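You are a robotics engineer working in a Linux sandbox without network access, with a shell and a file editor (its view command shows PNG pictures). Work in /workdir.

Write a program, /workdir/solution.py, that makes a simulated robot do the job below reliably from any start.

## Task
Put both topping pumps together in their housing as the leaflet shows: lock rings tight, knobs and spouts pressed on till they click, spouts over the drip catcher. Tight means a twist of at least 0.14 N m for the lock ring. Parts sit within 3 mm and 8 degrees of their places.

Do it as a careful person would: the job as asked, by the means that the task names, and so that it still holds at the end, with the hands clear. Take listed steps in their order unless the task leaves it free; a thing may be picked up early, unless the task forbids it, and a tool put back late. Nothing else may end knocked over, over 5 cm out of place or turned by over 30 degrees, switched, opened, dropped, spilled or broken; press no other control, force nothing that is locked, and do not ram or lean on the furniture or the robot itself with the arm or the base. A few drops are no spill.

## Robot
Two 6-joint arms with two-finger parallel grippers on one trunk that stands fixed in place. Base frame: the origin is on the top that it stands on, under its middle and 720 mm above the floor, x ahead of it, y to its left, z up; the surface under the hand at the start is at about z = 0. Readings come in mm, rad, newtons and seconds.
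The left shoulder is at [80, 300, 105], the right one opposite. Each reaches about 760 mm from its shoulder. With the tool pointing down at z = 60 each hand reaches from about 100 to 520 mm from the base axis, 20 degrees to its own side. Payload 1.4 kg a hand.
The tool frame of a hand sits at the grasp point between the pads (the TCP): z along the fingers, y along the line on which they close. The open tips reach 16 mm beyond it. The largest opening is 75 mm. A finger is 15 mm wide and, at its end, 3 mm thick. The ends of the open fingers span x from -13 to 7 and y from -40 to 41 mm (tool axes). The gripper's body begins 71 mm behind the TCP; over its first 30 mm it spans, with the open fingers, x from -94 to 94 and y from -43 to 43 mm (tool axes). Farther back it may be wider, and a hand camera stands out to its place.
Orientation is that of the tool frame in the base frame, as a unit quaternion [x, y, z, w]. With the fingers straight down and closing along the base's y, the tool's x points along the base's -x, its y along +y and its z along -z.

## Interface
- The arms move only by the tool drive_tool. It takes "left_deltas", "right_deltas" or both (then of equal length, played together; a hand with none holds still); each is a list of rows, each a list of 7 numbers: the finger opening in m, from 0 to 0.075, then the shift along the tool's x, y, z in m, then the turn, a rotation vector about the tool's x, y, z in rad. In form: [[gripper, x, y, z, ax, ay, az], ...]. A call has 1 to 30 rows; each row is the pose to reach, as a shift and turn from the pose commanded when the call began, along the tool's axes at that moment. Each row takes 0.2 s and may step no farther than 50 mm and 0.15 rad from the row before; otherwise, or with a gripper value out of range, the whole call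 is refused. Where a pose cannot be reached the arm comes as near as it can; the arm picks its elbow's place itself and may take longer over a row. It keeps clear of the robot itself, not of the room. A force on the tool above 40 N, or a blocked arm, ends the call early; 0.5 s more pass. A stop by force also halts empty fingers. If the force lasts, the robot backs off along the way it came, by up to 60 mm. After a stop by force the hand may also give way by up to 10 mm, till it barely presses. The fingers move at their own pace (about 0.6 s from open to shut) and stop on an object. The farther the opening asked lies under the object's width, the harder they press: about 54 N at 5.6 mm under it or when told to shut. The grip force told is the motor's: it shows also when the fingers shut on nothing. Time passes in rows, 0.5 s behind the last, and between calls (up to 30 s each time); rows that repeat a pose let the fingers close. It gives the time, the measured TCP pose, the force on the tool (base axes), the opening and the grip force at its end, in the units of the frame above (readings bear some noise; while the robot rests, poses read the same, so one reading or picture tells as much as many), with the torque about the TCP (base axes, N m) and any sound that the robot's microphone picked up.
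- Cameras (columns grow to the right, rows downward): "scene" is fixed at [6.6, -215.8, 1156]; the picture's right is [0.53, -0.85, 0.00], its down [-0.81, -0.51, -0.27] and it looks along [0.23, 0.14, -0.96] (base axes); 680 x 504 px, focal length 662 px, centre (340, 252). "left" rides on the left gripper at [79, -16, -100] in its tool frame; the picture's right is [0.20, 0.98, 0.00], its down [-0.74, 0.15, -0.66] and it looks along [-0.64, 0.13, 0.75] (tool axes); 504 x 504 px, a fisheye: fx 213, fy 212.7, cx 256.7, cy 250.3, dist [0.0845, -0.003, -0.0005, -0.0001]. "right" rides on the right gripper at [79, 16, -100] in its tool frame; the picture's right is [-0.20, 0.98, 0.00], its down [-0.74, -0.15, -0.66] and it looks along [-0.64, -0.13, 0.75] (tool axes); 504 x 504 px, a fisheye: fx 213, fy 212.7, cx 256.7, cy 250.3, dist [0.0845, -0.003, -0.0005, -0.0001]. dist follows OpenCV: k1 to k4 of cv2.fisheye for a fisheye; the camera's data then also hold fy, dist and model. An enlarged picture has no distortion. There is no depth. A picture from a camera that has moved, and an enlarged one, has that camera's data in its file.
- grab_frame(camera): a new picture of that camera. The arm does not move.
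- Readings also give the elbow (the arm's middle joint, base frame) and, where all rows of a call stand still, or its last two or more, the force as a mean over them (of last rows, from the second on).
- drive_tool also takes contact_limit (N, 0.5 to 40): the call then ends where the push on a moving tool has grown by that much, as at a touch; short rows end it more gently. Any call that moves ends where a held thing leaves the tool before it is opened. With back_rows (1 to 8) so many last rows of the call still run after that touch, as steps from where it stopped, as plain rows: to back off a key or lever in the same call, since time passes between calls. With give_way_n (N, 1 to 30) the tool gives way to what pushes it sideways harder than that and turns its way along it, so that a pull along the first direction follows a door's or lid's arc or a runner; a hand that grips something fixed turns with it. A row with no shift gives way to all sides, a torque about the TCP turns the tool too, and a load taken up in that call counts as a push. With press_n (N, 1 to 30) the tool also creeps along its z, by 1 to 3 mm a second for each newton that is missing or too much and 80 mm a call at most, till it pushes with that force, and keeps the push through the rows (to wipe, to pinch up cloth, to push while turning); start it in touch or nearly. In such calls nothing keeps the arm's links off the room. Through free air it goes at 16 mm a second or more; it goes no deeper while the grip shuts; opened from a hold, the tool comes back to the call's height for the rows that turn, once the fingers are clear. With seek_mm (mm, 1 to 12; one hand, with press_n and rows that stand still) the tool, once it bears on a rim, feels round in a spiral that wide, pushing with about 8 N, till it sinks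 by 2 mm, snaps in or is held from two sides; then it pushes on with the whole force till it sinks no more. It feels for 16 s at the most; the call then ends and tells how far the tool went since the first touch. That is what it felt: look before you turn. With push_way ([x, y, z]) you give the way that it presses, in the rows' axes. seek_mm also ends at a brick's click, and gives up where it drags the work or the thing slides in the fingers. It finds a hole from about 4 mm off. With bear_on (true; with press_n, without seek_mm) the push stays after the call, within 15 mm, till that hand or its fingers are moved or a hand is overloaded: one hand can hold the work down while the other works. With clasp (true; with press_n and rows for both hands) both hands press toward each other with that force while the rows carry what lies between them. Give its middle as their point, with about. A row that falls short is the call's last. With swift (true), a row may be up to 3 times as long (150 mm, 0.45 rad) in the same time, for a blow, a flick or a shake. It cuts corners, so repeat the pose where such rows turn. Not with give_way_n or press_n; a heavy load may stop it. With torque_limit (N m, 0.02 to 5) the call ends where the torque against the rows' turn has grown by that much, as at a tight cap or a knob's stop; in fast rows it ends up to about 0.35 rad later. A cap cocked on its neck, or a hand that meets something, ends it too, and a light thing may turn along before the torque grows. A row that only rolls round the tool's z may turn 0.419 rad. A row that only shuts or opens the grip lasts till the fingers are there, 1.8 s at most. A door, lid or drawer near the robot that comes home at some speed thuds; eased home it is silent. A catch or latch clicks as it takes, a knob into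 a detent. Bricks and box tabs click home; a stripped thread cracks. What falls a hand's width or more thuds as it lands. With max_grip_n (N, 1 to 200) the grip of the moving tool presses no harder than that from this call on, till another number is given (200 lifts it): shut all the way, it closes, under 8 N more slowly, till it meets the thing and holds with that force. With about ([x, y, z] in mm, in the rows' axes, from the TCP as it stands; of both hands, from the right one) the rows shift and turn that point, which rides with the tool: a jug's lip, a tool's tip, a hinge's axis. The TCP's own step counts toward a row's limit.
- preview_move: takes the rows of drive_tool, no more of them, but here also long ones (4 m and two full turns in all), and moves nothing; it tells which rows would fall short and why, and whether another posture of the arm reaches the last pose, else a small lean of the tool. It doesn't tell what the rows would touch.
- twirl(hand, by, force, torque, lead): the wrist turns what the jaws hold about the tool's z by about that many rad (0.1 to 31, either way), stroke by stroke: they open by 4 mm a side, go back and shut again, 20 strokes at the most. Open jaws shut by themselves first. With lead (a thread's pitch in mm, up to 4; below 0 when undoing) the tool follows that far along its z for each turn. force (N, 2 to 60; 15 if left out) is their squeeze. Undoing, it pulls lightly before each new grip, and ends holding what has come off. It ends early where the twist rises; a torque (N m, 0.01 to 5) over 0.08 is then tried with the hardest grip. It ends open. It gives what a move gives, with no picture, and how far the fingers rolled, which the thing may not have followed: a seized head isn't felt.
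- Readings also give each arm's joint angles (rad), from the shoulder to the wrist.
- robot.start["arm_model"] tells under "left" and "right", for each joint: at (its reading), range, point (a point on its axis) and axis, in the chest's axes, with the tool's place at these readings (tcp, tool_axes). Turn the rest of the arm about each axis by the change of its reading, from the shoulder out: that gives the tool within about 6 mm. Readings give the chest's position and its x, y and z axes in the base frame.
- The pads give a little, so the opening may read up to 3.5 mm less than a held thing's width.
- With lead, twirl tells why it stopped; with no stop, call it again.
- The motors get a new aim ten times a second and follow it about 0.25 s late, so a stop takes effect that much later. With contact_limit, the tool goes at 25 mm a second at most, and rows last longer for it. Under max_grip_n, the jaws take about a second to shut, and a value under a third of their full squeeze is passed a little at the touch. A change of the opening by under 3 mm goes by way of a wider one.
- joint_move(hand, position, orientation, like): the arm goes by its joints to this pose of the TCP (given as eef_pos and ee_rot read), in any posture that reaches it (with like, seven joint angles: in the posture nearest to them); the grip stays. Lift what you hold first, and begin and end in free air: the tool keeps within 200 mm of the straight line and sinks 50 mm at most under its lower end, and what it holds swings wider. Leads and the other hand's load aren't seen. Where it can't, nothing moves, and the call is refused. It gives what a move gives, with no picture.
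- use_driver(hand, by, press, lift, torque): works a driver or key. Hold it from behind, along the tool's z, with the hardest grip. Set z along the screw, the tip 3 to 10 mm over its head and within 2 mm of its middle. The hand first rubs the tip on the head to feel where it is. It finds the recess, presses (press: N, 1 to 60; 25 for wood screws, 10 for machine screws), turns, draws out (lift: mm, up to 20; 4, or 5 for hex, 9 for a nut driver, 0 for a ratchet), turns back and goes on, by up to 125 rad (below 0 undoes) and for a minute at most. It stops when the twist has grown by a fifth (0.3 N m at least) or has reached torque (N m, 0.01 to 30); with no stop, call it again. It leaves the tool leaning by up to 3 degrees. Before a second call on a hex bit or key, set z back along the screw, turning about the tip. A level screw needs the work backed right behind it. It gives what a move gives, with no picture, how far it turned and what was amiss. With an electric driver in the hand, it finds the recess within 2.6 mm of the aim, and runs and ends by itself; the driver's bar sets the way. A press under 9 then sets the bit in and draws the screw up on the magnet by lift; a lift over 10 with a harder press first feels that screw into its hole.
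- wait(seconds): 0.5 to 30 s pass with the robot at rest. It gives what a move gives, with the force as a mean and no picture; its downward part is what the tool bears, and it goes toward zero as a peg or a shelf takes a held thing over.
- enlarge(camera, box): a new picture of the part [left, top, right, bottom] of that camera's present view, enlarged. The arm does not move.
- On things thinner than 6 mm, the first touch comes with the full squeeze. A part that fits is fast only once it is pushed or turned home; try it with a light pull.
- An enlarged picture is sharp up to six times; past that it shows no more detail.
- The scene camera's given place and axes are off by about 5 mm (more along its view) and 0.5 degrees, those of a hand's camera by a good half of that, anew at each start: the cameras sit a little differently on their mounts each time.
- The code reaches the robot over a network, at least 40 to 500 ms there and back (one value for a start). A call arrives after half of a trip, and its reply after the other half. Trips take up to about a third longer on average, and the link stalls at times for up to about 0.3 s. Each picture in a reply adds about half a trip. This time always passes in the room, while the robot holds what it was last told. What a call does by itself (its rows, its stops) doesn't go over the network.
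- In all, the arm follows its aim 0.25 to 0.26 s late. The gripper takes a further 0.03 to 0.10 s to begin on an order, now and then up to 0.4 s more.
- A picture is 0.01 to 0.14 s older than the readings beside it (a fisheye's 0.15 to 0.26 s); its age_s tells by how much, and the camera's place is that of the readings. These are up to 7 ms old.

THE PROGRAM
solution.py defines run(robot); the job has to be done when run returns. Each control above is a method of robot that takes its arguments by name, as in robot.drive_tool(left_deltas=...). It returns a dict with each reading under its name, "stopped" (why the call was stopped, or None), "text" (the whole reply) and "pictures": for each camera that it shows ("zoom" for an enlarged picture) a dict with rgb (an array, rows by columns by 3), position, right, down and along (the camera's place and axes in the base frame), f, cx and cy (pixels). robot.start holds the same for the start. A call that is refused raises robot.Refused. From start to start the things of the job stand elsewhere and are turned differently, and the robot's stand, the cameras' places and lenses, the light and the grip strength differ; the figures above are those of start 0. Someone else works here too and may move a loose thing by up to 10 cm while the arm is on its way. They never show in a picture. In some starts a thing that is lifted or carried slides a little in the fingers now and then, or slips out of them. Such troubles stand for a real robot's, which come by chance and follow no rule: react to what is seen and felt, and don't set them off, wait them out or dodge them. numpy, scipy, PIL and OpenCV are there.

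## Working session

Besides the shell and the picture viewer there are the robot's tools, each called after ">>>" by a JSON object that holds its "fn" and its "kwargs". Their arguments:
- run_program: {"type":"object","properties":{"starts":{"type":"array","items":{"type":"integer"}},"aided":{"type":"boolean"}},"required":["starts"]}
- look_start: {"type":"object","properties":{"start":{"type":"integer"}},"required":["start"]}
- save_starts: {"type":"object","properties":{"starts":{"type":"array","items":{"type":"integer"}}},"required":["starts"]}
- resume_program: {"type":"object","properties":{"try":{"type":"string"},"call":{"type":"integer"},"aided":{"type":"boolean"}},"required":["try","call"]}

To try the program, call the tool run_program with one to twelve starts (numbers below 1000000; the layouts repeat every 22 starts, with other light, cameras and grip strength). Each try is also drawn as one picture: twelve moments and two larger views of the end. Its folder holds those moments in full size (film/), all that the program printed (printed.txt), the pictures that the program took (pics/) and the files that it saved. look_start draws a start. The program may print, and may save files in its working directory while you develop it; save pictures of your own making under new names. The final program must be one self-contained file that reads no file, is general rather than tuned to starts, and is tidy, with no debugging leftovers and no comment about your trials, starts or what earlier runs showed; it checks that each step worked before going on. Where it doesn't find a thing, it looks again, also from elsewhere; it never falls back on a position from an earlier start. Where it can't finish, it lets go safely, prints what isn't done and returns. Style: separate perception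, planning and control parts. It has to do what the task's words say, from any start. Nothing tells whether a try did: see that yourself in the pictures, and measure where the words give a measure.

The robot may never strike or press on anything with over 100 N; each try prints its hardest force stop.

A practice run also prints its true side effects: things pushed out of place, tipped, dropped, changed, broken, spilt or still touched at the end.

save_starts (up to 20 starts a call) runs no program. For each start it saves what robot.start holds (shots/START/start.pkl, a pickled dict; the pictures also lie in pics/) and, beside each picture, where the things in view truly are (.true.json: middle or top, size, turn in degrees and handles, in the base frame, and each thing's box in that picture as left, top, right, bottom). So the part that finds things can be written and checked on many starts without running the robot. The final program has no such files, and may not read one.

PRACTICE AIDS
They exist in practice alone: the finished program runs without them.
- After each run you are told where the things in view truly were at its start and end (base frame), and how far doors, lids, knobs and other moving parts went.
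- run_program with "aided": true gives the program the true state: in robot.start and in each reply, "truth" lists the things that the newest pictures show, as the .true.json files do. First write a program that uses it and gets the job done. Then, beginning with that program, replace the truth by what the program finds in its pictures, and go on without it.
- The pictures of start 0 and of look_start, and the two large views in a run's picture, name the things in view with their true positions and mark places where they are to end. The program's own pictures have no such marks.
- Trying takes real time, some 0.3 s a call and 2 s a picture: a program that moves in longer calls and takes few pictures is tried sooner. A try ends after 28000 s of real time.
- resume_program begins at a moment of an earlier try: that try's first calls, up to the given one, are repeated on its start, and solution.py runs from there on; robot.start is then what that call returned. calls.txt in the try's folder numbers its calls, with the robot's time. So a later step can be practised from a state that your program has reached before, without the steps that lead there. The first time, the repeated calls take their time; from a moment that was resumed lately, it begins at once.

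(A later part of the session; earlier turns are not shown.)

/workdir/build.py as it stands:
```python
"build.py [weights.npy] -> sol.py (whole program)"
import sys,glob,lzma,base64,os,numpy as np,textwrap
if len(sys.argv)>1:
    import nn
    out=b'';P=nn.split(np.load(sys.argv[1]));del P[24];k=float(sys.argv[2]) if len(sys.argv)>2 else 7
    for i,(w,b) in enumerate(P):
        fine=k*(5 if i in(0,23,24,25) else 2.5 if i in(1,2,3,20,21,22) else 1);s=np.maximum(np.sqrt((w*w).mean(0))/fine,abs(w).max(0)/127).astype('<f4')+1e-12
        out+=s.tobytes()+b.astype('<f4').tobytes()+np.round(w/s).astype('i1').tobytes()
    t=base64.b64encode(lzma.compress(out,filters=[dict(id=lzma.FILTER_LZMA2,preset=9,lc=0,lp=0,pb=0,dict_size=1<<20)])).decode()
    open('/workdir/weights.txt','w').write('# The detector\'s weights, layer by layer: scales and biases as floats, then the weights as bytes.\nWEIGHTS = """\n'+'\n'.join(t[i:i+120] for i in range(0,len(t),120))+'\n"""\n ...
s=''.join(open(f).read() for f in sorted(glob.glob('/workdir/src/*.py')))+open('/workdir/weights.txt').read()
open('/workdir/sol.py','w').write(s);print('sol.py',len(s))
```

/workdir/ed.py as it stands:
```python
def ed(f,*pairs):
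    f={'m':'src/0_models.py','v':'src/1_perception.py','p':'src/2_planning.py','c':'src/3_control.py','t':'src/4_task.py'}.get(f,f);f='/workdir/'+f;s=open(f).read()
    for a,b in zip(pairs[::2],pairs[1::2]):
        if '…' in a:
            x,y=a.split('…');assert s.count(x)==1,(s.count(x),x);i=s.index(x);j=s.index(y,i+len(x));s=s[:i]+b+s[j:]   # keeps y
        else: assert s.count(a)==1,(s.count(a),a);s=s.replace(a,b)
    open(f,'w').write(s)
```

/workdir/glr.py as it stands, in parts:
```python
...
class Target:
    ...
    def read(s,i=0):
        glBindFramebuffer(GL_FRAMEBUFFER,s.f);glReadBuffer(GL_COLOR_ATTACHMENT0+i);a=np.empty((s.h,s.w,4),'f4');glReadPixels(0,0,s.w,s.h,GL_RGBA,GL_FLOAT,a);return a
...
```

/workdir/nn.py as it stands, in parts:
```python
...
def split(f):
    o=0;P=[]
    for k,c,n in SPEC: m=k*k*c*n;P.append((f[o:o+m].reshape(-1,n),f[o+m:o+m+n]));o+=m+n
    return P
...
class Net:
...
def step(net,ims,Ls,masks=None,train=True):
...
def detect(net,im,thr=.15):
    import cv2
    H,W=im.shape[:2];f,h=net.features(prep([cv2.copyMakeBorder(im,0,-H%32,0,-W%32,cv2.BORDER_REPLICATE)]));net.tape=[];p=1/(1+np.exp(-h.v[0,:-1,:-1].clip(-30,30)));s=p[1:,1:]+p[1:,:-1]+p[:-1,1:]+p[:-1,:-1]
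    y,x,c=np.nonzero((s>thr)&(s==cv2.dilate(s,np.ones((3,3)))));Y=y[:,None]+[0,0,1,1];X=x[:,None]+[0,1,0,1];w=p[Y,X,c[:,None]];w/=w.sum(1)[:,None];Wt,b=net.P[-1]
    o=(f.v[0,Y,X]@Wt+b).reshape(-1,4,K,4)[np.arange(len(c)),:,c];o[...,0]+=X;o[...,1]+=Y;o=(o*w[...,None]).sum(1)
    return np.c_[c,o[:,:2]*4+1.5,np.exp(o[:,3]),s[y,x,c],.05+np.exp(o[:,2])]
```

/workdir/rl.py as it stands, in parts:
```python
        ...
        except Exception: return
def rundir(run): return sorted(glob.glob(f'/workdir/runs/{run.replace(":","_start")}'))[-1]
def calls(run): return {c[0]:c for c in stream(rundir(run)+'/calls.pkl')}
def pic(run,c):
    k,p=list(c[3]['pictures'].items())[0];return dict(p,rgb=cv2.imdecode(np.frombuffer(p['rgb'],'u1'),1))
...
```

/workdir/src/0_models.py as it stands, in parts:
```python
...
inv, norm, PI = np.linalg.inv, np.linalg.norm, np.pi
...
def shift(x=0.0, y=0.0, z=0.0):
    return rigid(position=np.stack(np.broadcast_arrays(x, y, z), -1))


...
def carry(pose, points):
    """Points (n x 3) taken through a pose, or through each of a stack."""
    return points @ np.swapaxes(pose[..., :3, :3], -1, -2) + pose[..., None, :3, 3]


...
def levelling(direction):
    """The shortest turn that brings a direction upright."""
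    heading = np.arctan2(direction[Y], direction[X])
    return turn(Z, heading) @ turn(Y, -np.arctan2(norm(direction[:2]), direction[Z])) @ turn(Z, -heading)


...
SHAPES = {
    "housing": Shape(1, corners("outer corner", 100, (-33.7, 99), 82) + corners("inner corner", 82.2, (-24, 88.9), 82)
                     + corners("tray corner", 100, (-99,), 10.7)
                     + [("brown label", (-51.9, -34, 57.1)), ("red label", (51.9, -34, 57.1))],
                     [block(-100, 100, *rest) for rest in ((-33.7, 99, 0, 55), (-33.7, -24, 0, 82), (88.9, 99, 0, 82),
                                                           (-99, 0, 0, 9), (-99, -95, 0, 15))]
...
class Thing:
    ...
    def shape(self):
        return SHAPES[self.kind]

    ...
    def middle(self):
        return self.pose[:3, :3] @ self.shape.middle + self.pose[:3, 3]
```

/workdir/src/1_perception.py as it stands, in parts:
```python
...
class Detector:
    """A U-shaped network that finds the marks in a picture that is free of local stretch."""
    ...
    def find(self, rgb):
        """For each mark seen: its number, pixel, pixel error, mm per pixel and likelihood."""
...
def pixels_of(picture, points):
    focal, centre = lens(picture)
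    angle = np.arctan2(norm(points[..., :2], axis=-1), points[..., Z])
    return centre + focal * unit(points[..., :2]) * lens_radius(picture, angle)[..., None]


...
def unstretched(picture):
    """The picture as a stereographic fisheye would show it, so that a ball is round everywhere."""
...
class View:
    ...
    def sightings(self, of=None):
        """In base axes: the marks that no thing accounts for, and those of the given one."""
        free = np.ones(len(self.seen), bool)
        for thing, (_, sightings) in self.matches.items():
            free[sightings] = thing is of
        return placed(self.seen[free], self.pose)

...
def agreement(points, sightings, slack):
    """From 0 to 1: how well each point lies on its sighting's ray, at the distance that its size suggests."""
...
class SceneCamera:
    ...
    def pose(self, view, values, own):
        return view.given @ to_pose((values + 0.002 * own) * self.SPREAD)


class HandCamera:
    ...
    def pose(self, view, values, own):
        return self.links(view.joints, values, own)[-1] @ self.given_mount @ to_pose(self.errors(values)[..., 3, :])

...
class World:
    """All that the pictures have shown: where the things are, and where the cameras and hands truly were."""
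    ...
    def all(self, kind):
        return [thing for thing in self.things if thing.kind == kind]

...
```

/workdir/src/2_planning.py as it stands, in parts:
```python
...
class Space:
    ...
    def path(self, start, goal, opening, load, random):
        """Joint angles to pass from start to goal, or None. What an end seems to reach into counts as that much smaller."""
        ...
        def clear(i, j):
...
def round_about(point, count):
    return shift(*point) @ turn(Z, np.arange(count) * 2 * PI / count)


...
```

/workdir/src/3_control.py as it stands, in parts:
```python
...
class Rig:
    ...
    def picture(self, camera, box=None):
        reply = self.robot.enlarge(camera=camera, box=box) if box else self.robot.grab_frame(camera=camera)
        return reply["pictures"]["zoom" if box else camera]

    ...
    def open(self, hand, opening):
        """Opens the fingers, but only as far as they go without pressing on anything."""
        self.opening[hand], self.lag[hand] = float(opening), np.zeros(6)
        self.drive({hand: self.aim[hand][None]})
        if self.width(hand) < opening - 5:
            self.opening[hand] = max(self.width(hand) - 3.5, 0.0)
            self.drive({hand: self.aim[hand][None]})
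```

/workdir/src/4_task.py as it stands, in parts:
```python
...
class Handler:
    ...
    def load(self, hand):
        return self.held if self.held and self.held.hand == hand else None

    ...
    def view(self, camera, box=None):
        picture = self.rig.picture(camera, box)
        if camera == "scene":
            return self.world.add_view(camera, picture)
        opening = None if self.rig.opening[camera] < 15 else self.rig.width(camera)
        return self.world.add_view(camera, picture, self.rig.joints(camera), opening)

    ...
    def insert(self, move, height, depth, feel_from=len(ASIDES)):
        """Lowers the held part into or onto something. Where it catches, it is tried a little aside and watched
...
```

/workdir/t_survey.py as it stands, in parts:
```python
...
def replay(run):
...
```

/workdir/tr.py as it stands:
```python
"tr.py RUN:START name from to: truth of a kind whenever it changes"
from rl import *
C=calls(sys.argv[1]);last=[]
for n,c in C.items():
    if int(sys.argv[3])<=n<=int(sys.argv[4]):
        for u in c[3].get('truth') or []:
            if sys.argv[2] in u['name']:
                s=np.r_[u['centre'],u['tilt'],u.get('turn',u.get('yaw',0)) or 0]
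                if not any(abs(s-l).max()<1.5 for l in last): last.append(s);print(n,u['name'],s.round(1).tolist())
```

```bash
cd /workdir; grep -n "CW" nn.py | head; ls -la ema*.npy | cut -c24-; cat > /tmp/cmp.py <<'E'
import sys;sys.path.insert(0,'/workdir')
from rl import *
import nn,sol
C=calls('032:232');ims=[sol.unstretched(pic(0,C[n]))['rgb'] for n in (39,40,41,48)]
for w in sorted(glob.glob('ema_?.npy'))+['ema.npy']:
    net=nn.Net(np.load(w));print(w,[ [round(float(D[D[:,0]==c][:,-1].sum()),1) for c in(22,23,24)] for im in ims for D in [nn.detect(net,im,.1)]])
d=sol.Detector()
for T in ((0,),(0,1),(0,1,2,3)):
    d.QUARTER_TURNS=T;print(T,[[round(float(t[m==c].sum()),1) for c in(22,23,24)] for im in ims for m,_,_,_,t in [d.find(im)]])
E
grep -n "def detect" -A14 nn.py; python3 /tmp/cmp.py
```

```text
95:CW=np.full(K,.45,'f4');CW[:14]=1.7;CW[[1,2,3,9,10,11,12,13]]=2;CW[14:16]=1.3;CW[16:22]=1;CW[22:27]=.7;CW[39]=.7
100:    g=new(*z.shape);np.negative(z,out=g);np.clip(g,-30,25,out=g);np.exp(g,out=g);g+=1;cw=CW if train else 0*CW+1;np.divide((pw[:,None]*cw)[:,None,None],g,out=g)
t 1683072 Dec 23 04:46 ema.npy
t 1683072 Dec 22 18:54 ema_a.npy
t 1683072 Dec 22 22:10 ema_b.npy
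t 1683072 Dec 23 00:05 ema_c.npy
t 1683072 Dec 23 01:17 ema_d.npy
t 1683072 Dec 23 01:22 ema_e.npy
t 1683072 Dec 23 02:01 ema_f.npy
t 1683072 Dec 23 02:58 ema_g.npy
t 1683072 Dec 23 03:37 ema_h.npy
118:def detect(net,im,thr=.15):
119-    import cv2
120-    H,W=im.shape[:2];f,h=net.features(prep([cv2.copyMakeBorder(im,0,-H%32,0,-W%32,cv2.BORDER_REPLICATE)]));net.tape=[];p=1/(1+np.exp(-h.v[0,:-1,:-1].clip(-30,30)));s=p[1:,1:]+p[1:,:-1]+p[:-1,1:]+p[:-1,:-1]
121-    y,x,c=np.nonzero((s>thr)&(s==cv2.dilate(s,np.ones((3,3)))));Y=y[:,None]+[0,0,1,1];X=x[:,None]+[0,1,0,1];w=p[Y,X,c[:,None]];w/=w.sum(1)[:,None];Wt,b=net.P[-1]
122-    o=(f.v[0,Y,X]@Wt+b).reshape(-1,4,K,4)[np.arange(len(c)),:,c];o[...,0]+=X;o[...,1]+=Y;o=(o*w[...,None]).sum(1)
123-    return np.c_[c,o[:,:2]*4+1.5,np.exp(o[:,3]),s[y,x,c],.05+np.exp(o[:,2])]
ema_a.npy [[0.8, 1.9, 0.8], [1.3, 1.9, 0.6], [0.7, 1.8, 0.0], [2.8, 2.4, 0.8]]
ema_b.npy [[0.4, 2.5, 0.8], [1.3, 1.7, 1.0], [1.7, 1.0, 0.0], [1.9, 1.5, 0.7]]
ema_c.npy [[1.8, 3.5, 1.5], [1.3, 3.4, 0.8], [1.6, 1.4, 0.0], [2.7, 1.1, 0.8]]
ema_d.npy [[0.4, 3.0, 0.7], [1.4, 1.9, 1.0], [0.7, 0.7, 0.0], [1.8, 1.8, 0.0]]
ema_e.npy [[0.5, 3.1, 1.5], [1.4, 2.5, 2.0], [0.8, 0.7, 0.0], [2.4, 1.8, 0.0]]
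ema_f.npy [[1.9, 4.2, 0.7], [1.3, 1.9, 1.0], [0.7, 0.8, 0.0], [1.8, 2.2, 0.0]]
ema_g.npy [[0.4, 3.6, 0.7], [0.8, 1.4, 1.0], [0.7, 1.2, 0.0], [1.6, 1.6, 0.0]]
ema_h.npy [[1.3, 3.5, 1.6], [0.9, 0.9, 1.0], [0.7, 0.8, 0.0], [2.6, 2.2, 0.0]]
ema.npy [[0.9, 3.5, 1.6], [1.4, 2.5, 2.1], [0.7, 1.1, 0.0], [2.5, 1.5, 0.0]]
(0,) [[0.0, 0.0, 0.2], [0.0, 0.0, 0.0], [0.0, 0.0, 0.0], [0.8, 0.2, 0.0]]
(0, 1) [[0.0, 0.0, 0.2], [0.0, 0.0, 0.0], [0.0, 0.0, 0.0], [0.3, 0.0, 0.0]]
(0, 1, 2, 3) [[0.0, 0.0, 0.2], [0.0, 0.0, 0.0], [0.0, 0.0, 0.0], [0.2, 0.0, 0.1]]
```

```bash
cd /workdir; sed -i 's/\[:,-1\].sum/[:,4].sum/' /tmp/cmp.py; python3 /tmp/cmp.py
```

```text
ema_a.npy [[0.9, 2.1, 0.4], [1.0, 2.0, 0.1], [0.7, 1.6, 0.0], [2.6, 2.6, 0.1]]
ema_b.npy [[0.3, 2.7, 0.9], [1.6, 2.1, 0.7], [1.0, 1.5, 0.0], [2.5, 2.6, 0.3]]
ema_c.npy [[0.6, 2.5, 1.6], [1.5, 2.7, 0.1], [0.7, 1.6, 0.0], [2.9, 2.5, 0.2]]
ema_d.npy [[0.2, 2.9, 0.8], [1.1, 1.3, 0.2], [0.9, 1.9, 0.0], [2.2, 2.6, 0.0]]
ema_e.npy [[0.2, 2.5, 1.0], [1.0, 1.2, 0.3], [0.7, 2.0, 0.0], [2.1, 2.4, 0.0]]
ema_f.npy [[0.5, 1.8, 0.6], [0.8, 1.2, 0.2], [0.6, 1.4, 0.0], [2.3, 2.8, 0.0]]
ema_g.npy [[0.2, 2.4, 0.7], [0.9, 0.8, 0.4], [0.5, 1.7, 0.0], [2.0, 2.9, 0.0]]
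ema_h.npy [[0.6, 2.4, 0.8], [1.0, 0.6, 0.3], [0.7, 1.3, 0.0], [2.9, 2.6, 0.0]]
ema.npy [[0.3, 2.8, 1.1], [1.2, 1.0, 0.5], [0.9, 1.8, 0.0], [3.1, 2.5, 0.0]]
(0,) [[0.0, 0.0, 0.2], [0.0, 0.0, 0.0], [0.0, 0.0, 0.0], [0.8, 0.2, 0.0]]
(0, 1) [[0.0, 0.0, 0.2], [0.0, 0.0, 0.0], [0.0, 0.0, 0.0], [0.3, 0.0, 0.0]]
(0, 1, 2, 3) [[0.0, 0.0, 0.2], [0.0, 0.0, 0.0], [0.0, 0.0, 0.0], [0.2, 0.0, 0.1]]
```

```bash
cd /workdir; cat > /tmp/q.py <<'E'
import os;os.environ['OPENBLAS_NUM_THREADS']='1'
import sys;sys.path.insert(0,'/workdir')
import nn,numpy as np,pickle,cv2,lzma
d=pickle.load(open('data/val.pkl','rb'))[::2];IM=[(cv2.imdecode(np.frombuffer(j,'u1'),1)[...,::-1].copy(),L) for j,L in d]
def loss(W):
    net=nn.Net(W);a=sum(nn.step(net,[i],[L],train=False) for i,L in IM);return (a[1]/a[0]).round(3),np.exp(a[2]/a[0]).round(3),(a[3]/a[0]).round(3)
for name in sys.argv[1:]:
    W0=np.load(name);print(name,'float',loss(W0))
    for k in (7,14,28,1000):
        W=W0.copy();P=nn.split(W);del P[24];out=b''
        for i,(w,b) in enumerate(P):
            fine=k*(5 if i in(0,23,24,25) else 2.5 if i in(1,2,3,20,21,22) else 1);s=np.maximum(np.sqrt((w*w).mean(0))/fine,abs(w).max(0)/127)+1e-12
            q=np.round(w/s);w[:]=q*s;out+=q.astype('i1').tobytes()
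        print(k,loss(W),len(lzma.compress(out)))
E
python3 /tmp/q.py ema_h.npy ema_e.npy
```

```text
ema_h.npy float (np.float64(2.103), np.float64(1.01), np.float64(0.139))
7 (np.float64(2.772), np.float64(1.083), np.float64(0.176)) 273952
14 (np.float64(2.241), np.float64(1.026), np.float64(0.145)) 319804
28 (np.float64(2.185), np.float64(1.024), np.float64(0.142)) 356492
1000 (np.float64(2.183), np.float64(1.022), np.float64(0.141)) 366580
ema_e.npy float (np.float64(2.199), np.float64(1.038), np.float64(0.145))
7 (np.float64(2.502), np.float64(1.071), np.float64(0.159)) 274228
14 (np.float64(2.248), np.float64(1.048), np.float64(0.148)) 320220
28 (np.float64(2.229), np.float64(1.048), np.float64(0.148)) 357008
1000 (np.float64(2.221), np.float64(1.043), np.float64(0.147)) 367452
```

```bash
cd /workdir; cat > /tmp/q2.py <<'E'
exec(open('/tmp/q.py').read().split('for name in')[0])
W0=np.load(sys.argv[1]);print(loss(W0),len(W0))
for m in (3,4,5,6,10):
    W=W0.copy();P=nn.split(W);del P[24];out=[]
    for w,b in P:
        u=w.astype('f2').view('u2').astype(int);s=1<<(10-m);u=((u+s//2)//s*s).astype('u2');w[:]=u.view('f2');b[:]=b.astype('f2');out+=[u.ravel(),b.astype('f2').view('u2')]
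    u=np.concatenate(out)
    print(m,loss(W),len(lzma.compress(u.tobytes(),filters=[dict(id=lzma.FILTER_LZMA2,preset=9,lc=0,lp=1,pb=1)])))
E
python3 /tmp/q2.py ema_h.npy
```

```text
(np.float64(2.103), np.float64(1.01), np.float64(0.139)) 420736
3 (np.float64(2.341), np.float64(1.087), np.float64(0.152)) 378900
4 (np.float64(2.197), np.float64(1.036), np.float64(0.144)) 414876
5 (np.float64(2.128), np.float64(1.02), np.float64(0.141)) 464408
6 (np.float64(2.105), np.float64(1.01), np.float64(0.139)) 515940
10 (np.float64(2.103), np.float64(1.01), np.float64(0.139)) 720496
```

```bash
cd /workdir; cat > e.py <<'E'
from ed import ed
ed('v','''        data, at, self.layers = lzma…    def features''','''        numbers, self.layers = np.frombuffer(lzma.decompress(base64.b64decode(WEIGHTS)), "<f2").astype("f4"), []
        for size, inputs, outputs in self.LAYERS:
            bias, weights, numbers = np.split(numbers, [outputs, (1 + size * size * inputs) * outputs])
            self.layers.append((size, weights.reshape(-1, outputs), bias))

''')
ed('build.py','''    out=b'';P=nn…    open('/workdir/weights.txt','w')''','''    out=[];P=nn.split(np.load(sys.argv[1]));del P[24];s=1<<(10-int(sys.argv[2]) if len(sys.argv)>2 else 4)
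    for w,b in P: out+=[b.astype('f2').view('u2'),((w.astype('f2').view('u2').astype(int)+s//2)//s*s).astype('u2').ravel()]
    t=base64.b64encode(lzma.compress(np.concatenate(out).tobytes(),filters=[dict(id=lzma.FILTER_LZMA2,preset=9,lc=0,lp=1,pb=1,dict_size=1<<20)])).decode()
''','layer by layer: scales and biases as floats, then the weights as bytes.','as 16-bit floats: for each layer the biases, then the kernels.')
E
python3 e.py; cp ema.npy ema_i.npy; python3 build.py ema_i.npy; python3 /tmp/cmp.py | tail -4; cat /tmp/q.py | sed '/^for name/,$d' > qcheck.py; tail -n +2 /tmp/q2.py >> qcheck.py; grep "SETBACK\|plan <\|housing" runs/032_start232/log.txt | cut -c1-150 | sed -n 3,24p
```

```text
sol.py 827596
ema.npy [[0.3, 2.8, 1.1], [1.2, 1.0, 0.5], [0.9, 1.8, 0.0], [3.1, 2.5, 0.0]]
(0,) [[0.2, 2.9, 1.2], [1.1, 1.0, 0.5], [0.9, 1.8, 0.0], [2.7, 2.2, 0.0]]
(0, 1) [[0.5, 2.4, 1.1], [1.2, 1.4, 0.3], [0.9, 1.3, 0.0], [2.4, 2.1, 0.0]]
(0, 1, 2, 3) [[0.8, 2.3, 1.2], [1.0, 1.3, 0.3], [0.8, 1.1, 0.0], [2.6, 2.1, 0.1]]
  37   64.0  approach <housing right from [ 181. -135.   41.] to [ 204. -135.    0.] w10.0 g[-40.  -28.9  77. ] gz[-0.2  0.  -1. ] tilt 10/10>
  53   81.7   search housing _
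 126  184.8   SETBACK the housing wasn't seen where it had been
 126  184.8  plan <jar right from [ 522. -492.   54.] to [212. -84.  12.] w2.2 g[ 0. 54. 88.] gz[ 0.5  0.  -0.9] tilt 19/30> 0.2s
 149  230.1  plan <jar left from [368. 235.  58.] to [ 215. -187.   12.] w2.2 g[ 0. 54. 88.] gz[-0.5  0.  -0.9] tilt 31/30> 0.1s
 170  274.7  plan <body left from [388.  72.  65.] to [197. -83.  26.] w33.5 g[  2.8   1.1 109.2] gz[-0.5 -0.2 -0.9] tilt 30/30> 0.9s
 197  315.7  plan <body right from [ 395. -334.   65.] to [ 199. -188.   27.] w33.5 g[ -1.5   1.5 109.6] gz[ 0.2 -0.2 -0.9] tilt 20/20> 0.6s
 226  358.9  plan <ball right from [ 410. -146.    8.] to [ 200. -187.  148.] w16.0 g[-0.   0.  18.5] gz[ 0.  0. -1.] tilt 0/22> 1.3s
 252  401.4  plan <ball left from [563. 222.   8.] to [197. -83. 148.] w16.0 g[-0.  0. 20.] gz[ 0.  0. -1.] tilt 22/22> 0.4s
 275  444.4  plan <spring right from [ 324. -153.   35.] to [ 200. -188.  118.] w23.5 g[ 0.  0. 58.] gz[ 0.3  0.  -0.9] tilt 20/20> 0.9s
 302  485.4  plan <spring left from [169. 136.  23.] to [196. -83. 118.] w23.5 g[ 0.  0. 58.] gz[-0.8  0.  -0.6] tilt 17/52> 0.3s
 305  495.6    SETBACK the spring doesn't lie as planned
 305  495.6  plan <spring left from [168. 150.  12.] to [196. -83. 118.] w23.5 g[ 9.5  0.  50.5] gz[-0.9  0.  -0.5] tilt 31/60> 0.2s
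 406  611.7  plan <plunger right from [ 441. -485.   51.] to [196. -83. 104.] w10.0 g[ 0.  0. 70.] gz[ 0.3  0.  -0.9] tilt 20/20> 0.9s
 433  651.7  plan <plunger left from [148. 215.  10.] to [377. 116. 281.] w10.0 g[ 9.  0. 30.] gz[-1.  0. -0.] tilt 6/43> 1.9s
 444  672.5   SETBACK the fingers missed the plunger
 444  672.5  plan <plunger left from [148. 216.   9.] to [381.  70. 216.] w25.0 g[13.5  0.   6. ] gz[-1.  0. -0.] tilt 6/36> 2.1s
 470  717.6  plan <plunger right from [363.  35. 230.] to [ 199. -188.  104.] w8.8 g[-0.2 -0.2 54.8] gz[-0.2 -0.2 -0.9] tilt 67/19> 0.5s
 489  744.4  plan <ring right from [ 381. -441.   18.] to [196. -83. 134.] w46.0 g[-3.4  0.  18.4] gz[ 0.3  0.  -0.9] tilt 20/20> 0.4s
 521  792.7  plan <ring right from [124. 112.  10.] to [ 199. -188.  134.] w46.0 g[-3.4  0.  18.4] gz[ 0.3  0.  -0.9] tilt 18/20> 0.1s
 534  816.0    SETBACK the ring wasn't seen where it had been
 534  816.0  plan <ring right from [124. 112.  10.] to [ 199. -188.  134.] w46.0 g[-3.4  0.  18.4] gz[ 0.3  0.  -0.9] tilt 22/20> 0.1s
```

```bash
cd /workdir; cat > e.py <<'E'
from ed import ed
ed('v','''            merit = np.sqrt(1 + 3 * support).sum()
''','''            varied &= kind != "housing" or support[-4:].sum() > 0.7   # the tray and the labels tell its front
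            merit = np.sqrt(1 + 3 * support).sum()
''')
E
python3 e.py; python3 build.py; grep "SETBACK\|plan <plun" runs/032_start187/log.txt | cut -c1-170; python3 tr.py 032:187 plunger 0 700 | grep "\[1[0-9][0-9].0, -"
```

```text
sol.py 827707
 270  433.1  plan <plunger right from [282.  68.  51.] to [ 347. -180.  104.] w10.0 g[ 0.  0. 70.] gz[ 0.3  0.  -0.9] tilt 20/20> 1.4s
 297  474.7  plan <plunger right from [ 131. -305.   33.] to [374. -78. 379.] w10.0 g[13.   0.  33.5] gz[-1.   0.  -0.3] tilt 40/61> 23.9s
 313  524.9   SETBACK the fingers missed the plunger
 313  524.9  plan <plunger right from [ 124. -310.    9.] to [ 415. -119.  225.] w25.0 g[13.   0.   2.5] gz[-1.   0.   0.3] tilt 25/40> 6.2s
 320  538.2    SETBACK the plunger doesn't lie as planned
 320  538.2  plan <plunger right from [ 169. -245.    9.] to [346. -73. 104.] w10.0 g[-13.5   0.   70. ] gz[1. 0. 0.] tilt 31/90> 6.6s
 328  562.1    SETBACK the fingers didn't get round the plunger
 328  562.1  plan <plunger right from [ 172. -248.    9.] to [259. -98. 226.] w10.0 g[-13.5   0.   30. ] gz[1. 0. 0.] tilt 46/43> 6.4s
 343  592.8   SETBACK the fingers missed the plunger
 343  592.8  plan <plunger right from [ 172. -249.    9.] to [346. -73. 104.] w10.0 g[-13.5   0.   55. ] gz[1. 0. 0.] tilt 31/90> 9.3s
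 355  616.5    SETBACK the plunger wasn't seen where it had been
 355  616.5  plan <plunger right from [ 165. -243.    9.] to [396. -24. 306.] w10.0 g[-13.5   0.   30. ] gz[1. 0. 0.] tilt 46/84> 12.1s
 370  653.1   SETBACK the fingers missed the plunger
 370  653.1  plan <plunger right from [ 165. -247.    9.] to [ 266. -105.  289.] w10.0 g[-13.5   0.   30. ] gz[1. 0. 0.] tilt 45/70> 9.4s
 382  682.8    SETBACK the fingers didn't get round the plunger
 382  682.8  plan <plunger left from [ 164. -240.    9.] to [327. 171.  22.] w10.0 g[-13.    0.   33.5] gz[ 1.   0.  -0.3] tilt 37/21> 11.4s
 394  716.3    SETBACK the plunger wasn't seen where it had been
 394  716.3 SETBACK GIVEUP plunger
0 plunger [126.0, -290.0, 9.0, 96.0, -84.0]
308 plunger [124.0, -271.0, 9.0, 96.0, -97.0]
309 plunger [124.0, -270.0, 9.0, 96.0, -102.0]
338 plunger [125.0, -278.0, 9.0, 96.0, -87.0]
339 plunger [125.0, -294.0, 9.0, 96.0, -83.0]
340 plunger [125.0, -295.0, 9.0, 96.0, -79.0]
```

```bash
cd /workdir; cat t_survey.py; python3 t_survey.py 032:187 2>&1 | cut -c1-1500; python3 rl.py 032:187 301 304 308 319 327 342 -n -s=1
```

```text
"t_survey.py RUN:START...: replays the survey offline; prints errors over 3 mm / 5 deg against the truth"
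from rl import *
import sol,harness,time
from sol import *
class Fake:
    Refused=KeyError
    def __init__(s,C): s.C=C;s.n=0;s.start=C[0][3]
    def __getattr__(s,name):
        def call(**kw):
            s.n+=1
            while s.C[s.n][1]!=name: s.n+=1
            r=dict(s.C[s.n][3]);r['pictures']={k:dict(p,rgb=cv2.imdecode(np.frombuffer(p['rgb'],'u1'),1)) for k,p in r['pictures'].items()};return r
        return call
def replay(run):
    C={}
    for c in stream(rundir(run)+'/calls.pkl'):
        C[c[0]]=c
        if c[0]>40: break
    job=Assembly(Fake(C));job.survey();T=[]
    for n in range(job.rig.robot.n,-1,-1):
        for u in C[n][3].get('truth') or []:
            if u['name'] in harness.NAME.values() and not any(u['name']==t['name'] and norm(np.subtract(u['centre'],t['centre']))<15 for t in T): T.append(u)
    return job,T
if __name__=='__main__':
  for run in sys.argv[1:]:
    t0=time.process_time();job,T=replay(run);harness.W=type('W',(),dict(truth=T));G=harness.gauge(job.world);out=[];E=[]
    for t in job.world.things:
        if t.kind not in harness.NAME: continue
        u=harness.true_of(t)
        if not u: out.append(f'FALSE? {t.kind} {t.middle.round()}');continue
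        T=[x for x in T if x is not u];e=t.middle-carry(G,np.array([u['centre']]))[0];d=np.degrees(lean(t.pose));E.append(norm(e))
        if norm(e)>3.5 or t.kind!='ball' and min(abs(d-u['tilt']),abs(180-d-u['tilt']) if t.kind=='spring' else 99)>5: out.append(f"{t.kind} {e} {d:.0f}/{u['tilt']}")
    print(run,f'{time.process_time()-t0:.0f}s rms {np.median(E):.2f}','; '.join(out),job.world.missing(),[(u['name'],u['centre'],u['tilt']) for u in T],flush=True)
032:187 18s rms 1.52 FALSE? spout [ 130. -395.    9.] ['plunger'] [('plunger', [126.0, -290.0, 9.0], 96)]
```

View /tmp/m.png

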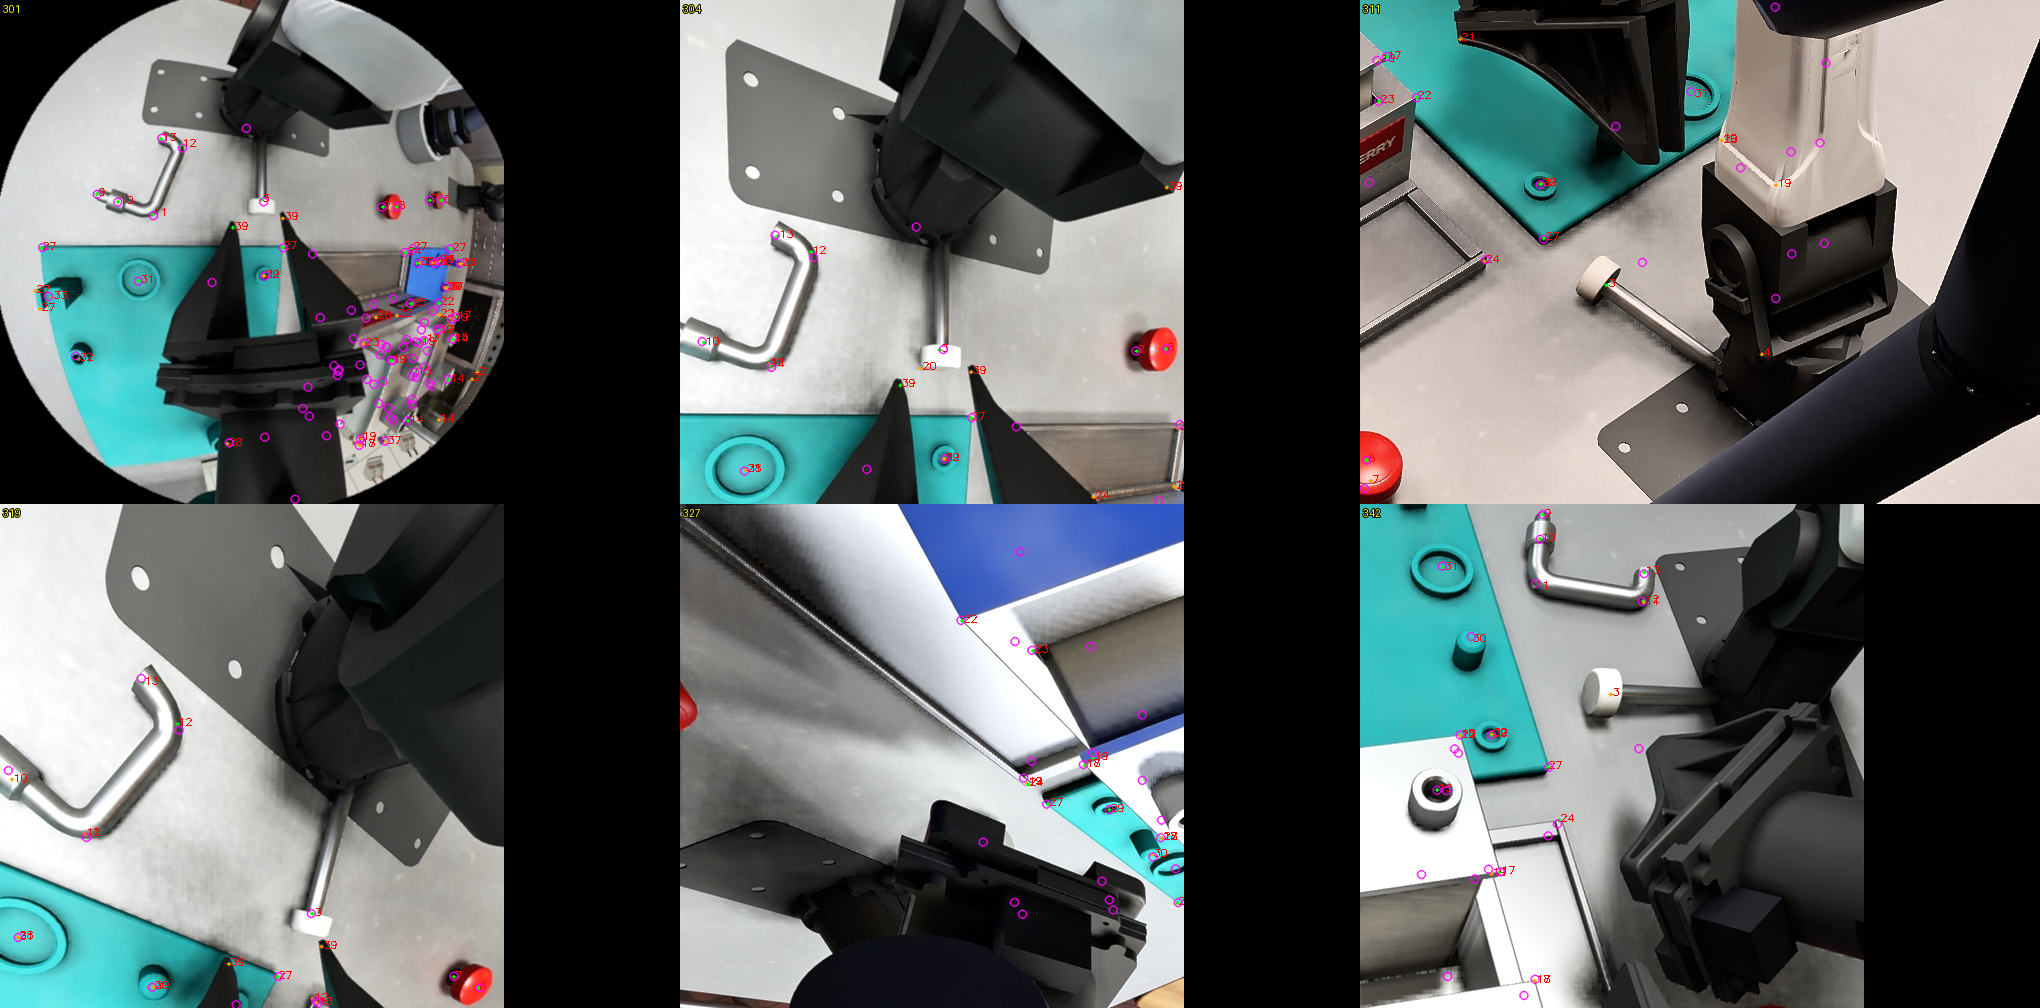

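```bash
cd /workdir; sed -n '/^def pixels_of/,/^def unstretched/p' src/1_perception.py | head -50; cat > e.py <<'E'
from ed import ed
ed('v','''            varied = (support > 0.25).sum()''','''            if kind == "plunger" and support[0] < 0.15 * support[1] - 0.2:
                pose, support[0] = self.trace_rod(carry(pose, shape.marks)[1], clear[clear["mark"] == shape.mark_ids[1]])
            varied = (support > 0.25).sum()''',
'''    def hints(self, kind):''','''    def trace_rod(self, piston, sightings):
        """The pose of a lying plunger whose tip is hidden, from the rod's stripes in the pictures; and how clear they are."""
        poses = round_about(piston, 180) @ levelling(SHAPES["plunger"].rests[1]) @ shift(*-SHAPES["plunger"].marks[1])
        grids, stripes = carry(poses, np.mgrid[0:1, -7:8:2, 24:61:6].reshape(3, -1).T), [np.ones(len(poses))]
        for view in self.views:
            if view.number in sightings["view"][agreement(piston, sightings, 3) > 0.3]:
                pixels = pixels_of(view.picture, carry(inv(view.pose), grids)).astype("f4")
                shades = cv2.remap(view.picture["rgb"], pixels, None, cv2.INTER_LINEAR).mean(2).reshape(len(poses), 8, -1)
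                contrast = abs(np.median(np.diff(shades, axis=1), axis=2)).sum(1) + 30
                stripes.append(contrast / np.median(contrast))
        clearness = np.log(stripes).mean(0)
        return poses[clearness.argmax()], clearness.max() - 0.5

    def hints(self, kind):''')
E
python3 e.py; python3 build.py; cat > /tmp/tr.py <<'E'
import sys;sys.path.insert(0,'/workdir')
from t_survey import *
f=World.trace_rod
def g(s,p,c):
    r=f(s,p,c);print('  rod',p.round(),len(c),r[0][:3,2].round(2),round(r[1],2));return r
World.trace_rod=g
for run in sys.argv[1:]:
    job,T=replay(run);print(run,[(t.middle.round(),t.pose[:3,2].round(2)) for t in job.world.all('plunger')],[u['centre'] for u in T if u['name']=='plunger'])
E
python3 /tmp/tr.py 032:187 025:165
```

```text
def pixels_of(picture, points):
    focal, centre = lens(picture)
    angle = np.arctan2(norm(points[..., :2], axis=-1), points[..., Z])
    return centre + focal * unit(points[..., :2]) * lens_radius(picture, angle)[..., None]


def rays_of(picture, pixels):
    focal, centre = lens(picture)
    plane, angles = (pixels - centre) / focal, np.linspace(0, 1.5, 1500)
    angle = np.interp(norm(plane, axis=-1), lens_radius(picture, angles), angles)[..., None]
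    return np.concatenate([unit(plane) * np.sin(angle), np.cos(angle)], -1)


def in_picture(picture, points, border=0):
    pixels = pixels_of(picture, points)
    inside = (pixels > border) & (pixels < np.array(picture["rgb"].shape[1::-1]) - 1 - border)
    return inside.all(-1) & (unit(points)[..., Z] > 0.45 + border / 250)


def unstretched(picture):
sol.py 828898
  rod [ 159. -289.   12.] 3 [-1.   0.  -0.1] 0.73
  rod [ 157. -286.   16.] 3 [-1.   0.  -0.1] 0.75
  rod [ 159. -289.   12.] 2 [-1.   0.  -0.1] 0.73
  rod [ 157. -286.   16.] 2 [-1.   0.  -0.1] 0.75
  rod [ 159. -289.   12.] 2 [-1.   0.  -0.1] 0.73
  rod [ 149. -292.   12.] 25 [-1.   0.  -0.1] 0.89
  rod [ 149. -292.   12.] 12 [-1.   0.  -0.1] 0.89
  rod [ 149. -292.   13.] 12 [-1.   0.  -0.1] 0.93
  rod [ 149. -292.   12.] 25 [-1.   0.  -0.1] 0.9
  rod [ 149. -292.   12.] 12 [-1.   0.  -0.1] 0.9
  rod [ 149. -292.   13.] 12 [-1.   0.  -0.1] 0.93
032:187 [(array([281.,  67.,  51.]), array([ 0., -0.,  1.])), (array([ 119., -292.,    9.]), array([-1. , -0. , -0.1]))] [[287.0, 68.0, 50.0], [126.0, -290.0, 9.0]]
  rod [ 147. -290.   12.] 13 [-1.   0.  -0.1] 0.97
  rod [ 147. -290.   12.] 8 [-1.   0.  -0.1] 0.97
  rod [ 147. -290.   13.] 8 [-1.   0.  -0.1] 0.97
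  rod [ 146. -290.   12.] 13 [-1.   0.  -0.1] 0.98
  rod [ 146. -290.   12.] 8 [-1.   0.  -0.1] 0.98
  rod [ 146. -290.   13.] 8 [-1.   0.  -0.1] 0.98
  rod [ 146. -290.   13.] 8 [-1.   0.  -0.1] 0.98
025:165 [(array([279.,  69.,  50.]), array([ 0., -0.,  1.])), (array([ 117., -290.,    9.]), array([-1. ,  0. , -0.1]))] [[287.0, 68.0, 50.0], [126.0, -290.0, 9.0]]
```

```bash
cd /workdir; tail -3 train5.log; tail -3 label.log; ps aux | grep -c "[t]rain.py"; cat cfg.json; ls runs | tail -10; wc -l src/*.py
```

```text
16518s it 33146 heat 1.934 err 1.067 scale 0.129 aux 1.460 gn 245.9 w 362
16818s it 34027 heat 1.917 err 1.064 scale 0.129 aux 1.461 gn 242.4 w 363
17118s it 34491 heat 1.892 err 1.055 scale 0.128 aux 1.446 gn 235.9 w 363
leaflet [607.  -7.  -3.] 0.15 {'bro': 0.34, 'red': 0.05} 032:215 706 views 1438 crops 19475 labels
2
{"patience":8,"skip":1,"turns":[0,1]}
030_start210
031_start210
032_start184
032_start187
032_start190
032_start191
032_start192
032_start199
032_start215
032_start232
   318 src/0_models.py
   706 src/1_perception.py
   633 src/2_planning.py
   129 src/3_control.py
   737 src/4_task.py
  2523 total
```

```bash
cd /workdir; grep -n "SETBACK\|plan <" runs/032_start199/log.txt | cut -c1-220 | tail -40
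```

```text
61:  80  110.5  plan <jar right from [ 442. -463.   58.] to [ 338. -181.   12.] w2.2 g[28.  0. 88.] gz[-0.  -0.3 -0.9] tilt 20/20> 0.2s
100: 103  153.9  plan <jar left from [474. 221.  58.] to [339. -78.  12.] w2.2 g[ 0. 54. 88.] gz[-0.5  0.  -0.9] tilt 30/30> 0.1s
136: 124  191.4  plan <body right from [ 407. -327.   64.] to [ 353. -181.   27.] w33.5 g[  0.8  -1.9 109.6] gz[-0.1  0.3 -0.9] tilt 30/20> 0.9s
188: 156  234.2  plan <body right from [465.  32.  65.] to [355. -78.  26.] w33.5 g[  3.7  -0.  108.7] gz[-0.6  0.  -0.8] tilt 38/38> 0.6s
239: 189  276.2  plan <ball left from [544. 200.   8.] to [356. -78. 148.] w16.0 g[-0.   0.  18.5] gz[ 0.  0. -1.] tilt 12/34> 1.0s
280: 215  312.8  plan <ball right from [ 132. -318.    8.] to [ 354. -181.  148.] w16.0 g[-0.   0.  21.3] gz[ 0.  0. -1.] tilt 24/22> 0.3s
321: 241  348.5  plan <spring right from [ 355. -547.   35.] to [ 354. -181.  118.] w23.5 g[ 0.  0. 58.] gz[ 0.3  0.  -0.9] tilt 20/20> 1.3s
359: 265  380.5  plan <spring right from [ 89. -79.  36.] to [356. -78. 118.] w23.5 g[ 0.  0. 58.] gz[ 0.3  0.  -0.9] tilt 21/20> 0.4s
398: 290  412.8  plan <plunger right from [245. 105.  50.] to [355. -77. 104.] w10.0 g[ 0.  0. 70.] gz[ 0.3  0.  -0.9] tilt 20/20> 1.3s
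437: 312  446.1  plan <plunger right from [  69. -418.   43.] to [ 354. -181.  104.] w10.0 g[-3.1  0.  78.5] gz[ 0.3  0.  -0.9] tilt 20/20> 0.3s
476: 337  484.5  plan <ring right from [ 178. -561.   10.] to [ 354. -181.  133.] w46.0 g[-3.4  0.  18.4] gz[ 0.3  0.  -0.9] tilt 20/20> 0.5s
523: 371  524.1  plan <ring right from [142.  89.   9.] to [356. -77. 134.] w46.0 g[-3.4  0.  18.4] gz[ 0.3  0.  -0.9] tilt 20/20> 0.2s
676: 483  792.6  plan <brown knob left from [320. 203.  22.] to [357. -77. 178.] w36.0 g[-2.5  0.  21.2] gz[ 0.6  0.  -0.8] tilt 37/38> 0.2s
719: 513  831.0  plan <red knob right from [  43. -171.   13.] to [ 300. -307.    8.] w36.0 g[ 1.9  0.  28.8] gz[-0.2  0.  -1. ] tilt 10/10> 0.8s
754: 534  874.0  plan <red knob right from [ 299. -307.   21.] to [ 354. -183.  179.] w36.0 g[-1.4  0.  21.8] gz[ 0.3  0.  -0.9] tilt 20/20> 0.2s
797: 564  913.0  plan <spout left from [ 139. -155.    9.] to [400.  87.  20.] w17.0 g[10.6  0.  25.3] gz[-1.   0.  -0.3] tilt 20/21> 4.5s
819: 575  942.1    SETBACK stopped in row 9 (left hand): the held thing left the tool; the commanded pose is now the measured one
831: 581  946.6  plan <spout right from [ 162. -139.    9.] to [107. -27.  12.] w17.0 g[12.1 -0.  25.7] gz[-1.   0.  -0.3] tilt 21/21> 4.5s
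872: 609  991.2  plan <spout right from [154. -23.   9.] to [ 300. -181.  117.] w17.0 g[10.8  0.  28.8] gz[-0.9  0.  -0.5] tilt 36/60> 3.5s
916: 637 1039.2  plan <spout left from [306. 310.   8.] to [211. -70. 257.] w17.0 g[10.8 -0.  16.2] gz[-0.9  0.   0.5] tilt 25/74> 2.4s
953: 660 1082.9  plan <spout right from [193. -92. 286.] to [300. -77. 117.] w10.8 g[ -2.7 -26.6  59. ] gz[ 0.2  0.6 -0.8] tilt 60/40> 1.6s
976: 676 1114.0    SETBACK it didn't click
982: 679 1114.0  plan <spout right from [281. -75. 196.] to [300. -77. 117.] w10.8 g[ -1.3 -27.7  57.6] gz[ 0.2  0.6 -0.8] tilt 46/40> 1.6s
1003: 693 1137.8    SETBACK it didn't click
1009: 696 1137.8  plan <spout right from [280. -78. 197.] to [299. -77. 117.] w10.8 g[ -1.3 -27.9  58.3] gz[ 0.2  0.6 -0.7] tilt 46/41> 2.4s
1030: 710 1161.7    SETBACK it didn't click
1036: 713 1161.7  plan <spout right from [280. -78. 197.] to [299. -77. 117.] w10.8 g[ -1.5 -27.6  58. ] gz[ 0.2  0.6 -0.8] tilt 46/41> 2.7s
1057: 727 1187.2    SETBACK it didn't click
1063: 730 1187.2  plan <spout right from [278. -78. 196.] to [299. -77. 117.] w10.8 g[ -1.6 -28.   57.2] gz[ 0.2  0.6 -0.8] tilt 46/41> 4.3s
1084: 744 1213.1    SETBACK it didn't click
1090: 747 1213.1  plan <spout right from [279. -77. 198.] to [299. -77. 117.] w10.8 g[ -1.5 -27.8  57.2] gz[ 0.2  0.6 -0.8] tilt 45/41> 5.0s
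1111: 761 1244.5    SETBACK it didn't click
1117: 764 1244.5  plan <spout right from [279. -68. 199.] to [299. -77. 117.] w10.8 g[ -1.6 -27.8  56.2] gz[ 0.2  0.6 -0.8] tilt 46/40> 4.9s
1138: 778 1268.5    SETBACK it didn't click
1144: 781 1268.5  plan <spout right from [279. -78. 198.] to [299. -77. 117.] w10.8 g[ -1.4 -28.5  56.8] gz[ 0.2  0.6 -0.7] tilt 47/42> 4.9s
1165: 795 1296.0    SETBACK it didn't click
1169: 798 1296.0 SETBACK GIVEUP spout
1296: 922 1469.9  plan <catcher right from [ 467. -628.    9.] to [ 238. -129.    9.] w39.0 g[-18.  -12.8  20.7] gz[ 0.   0.6 -0.8] tilt 39/38> 0.3s
```

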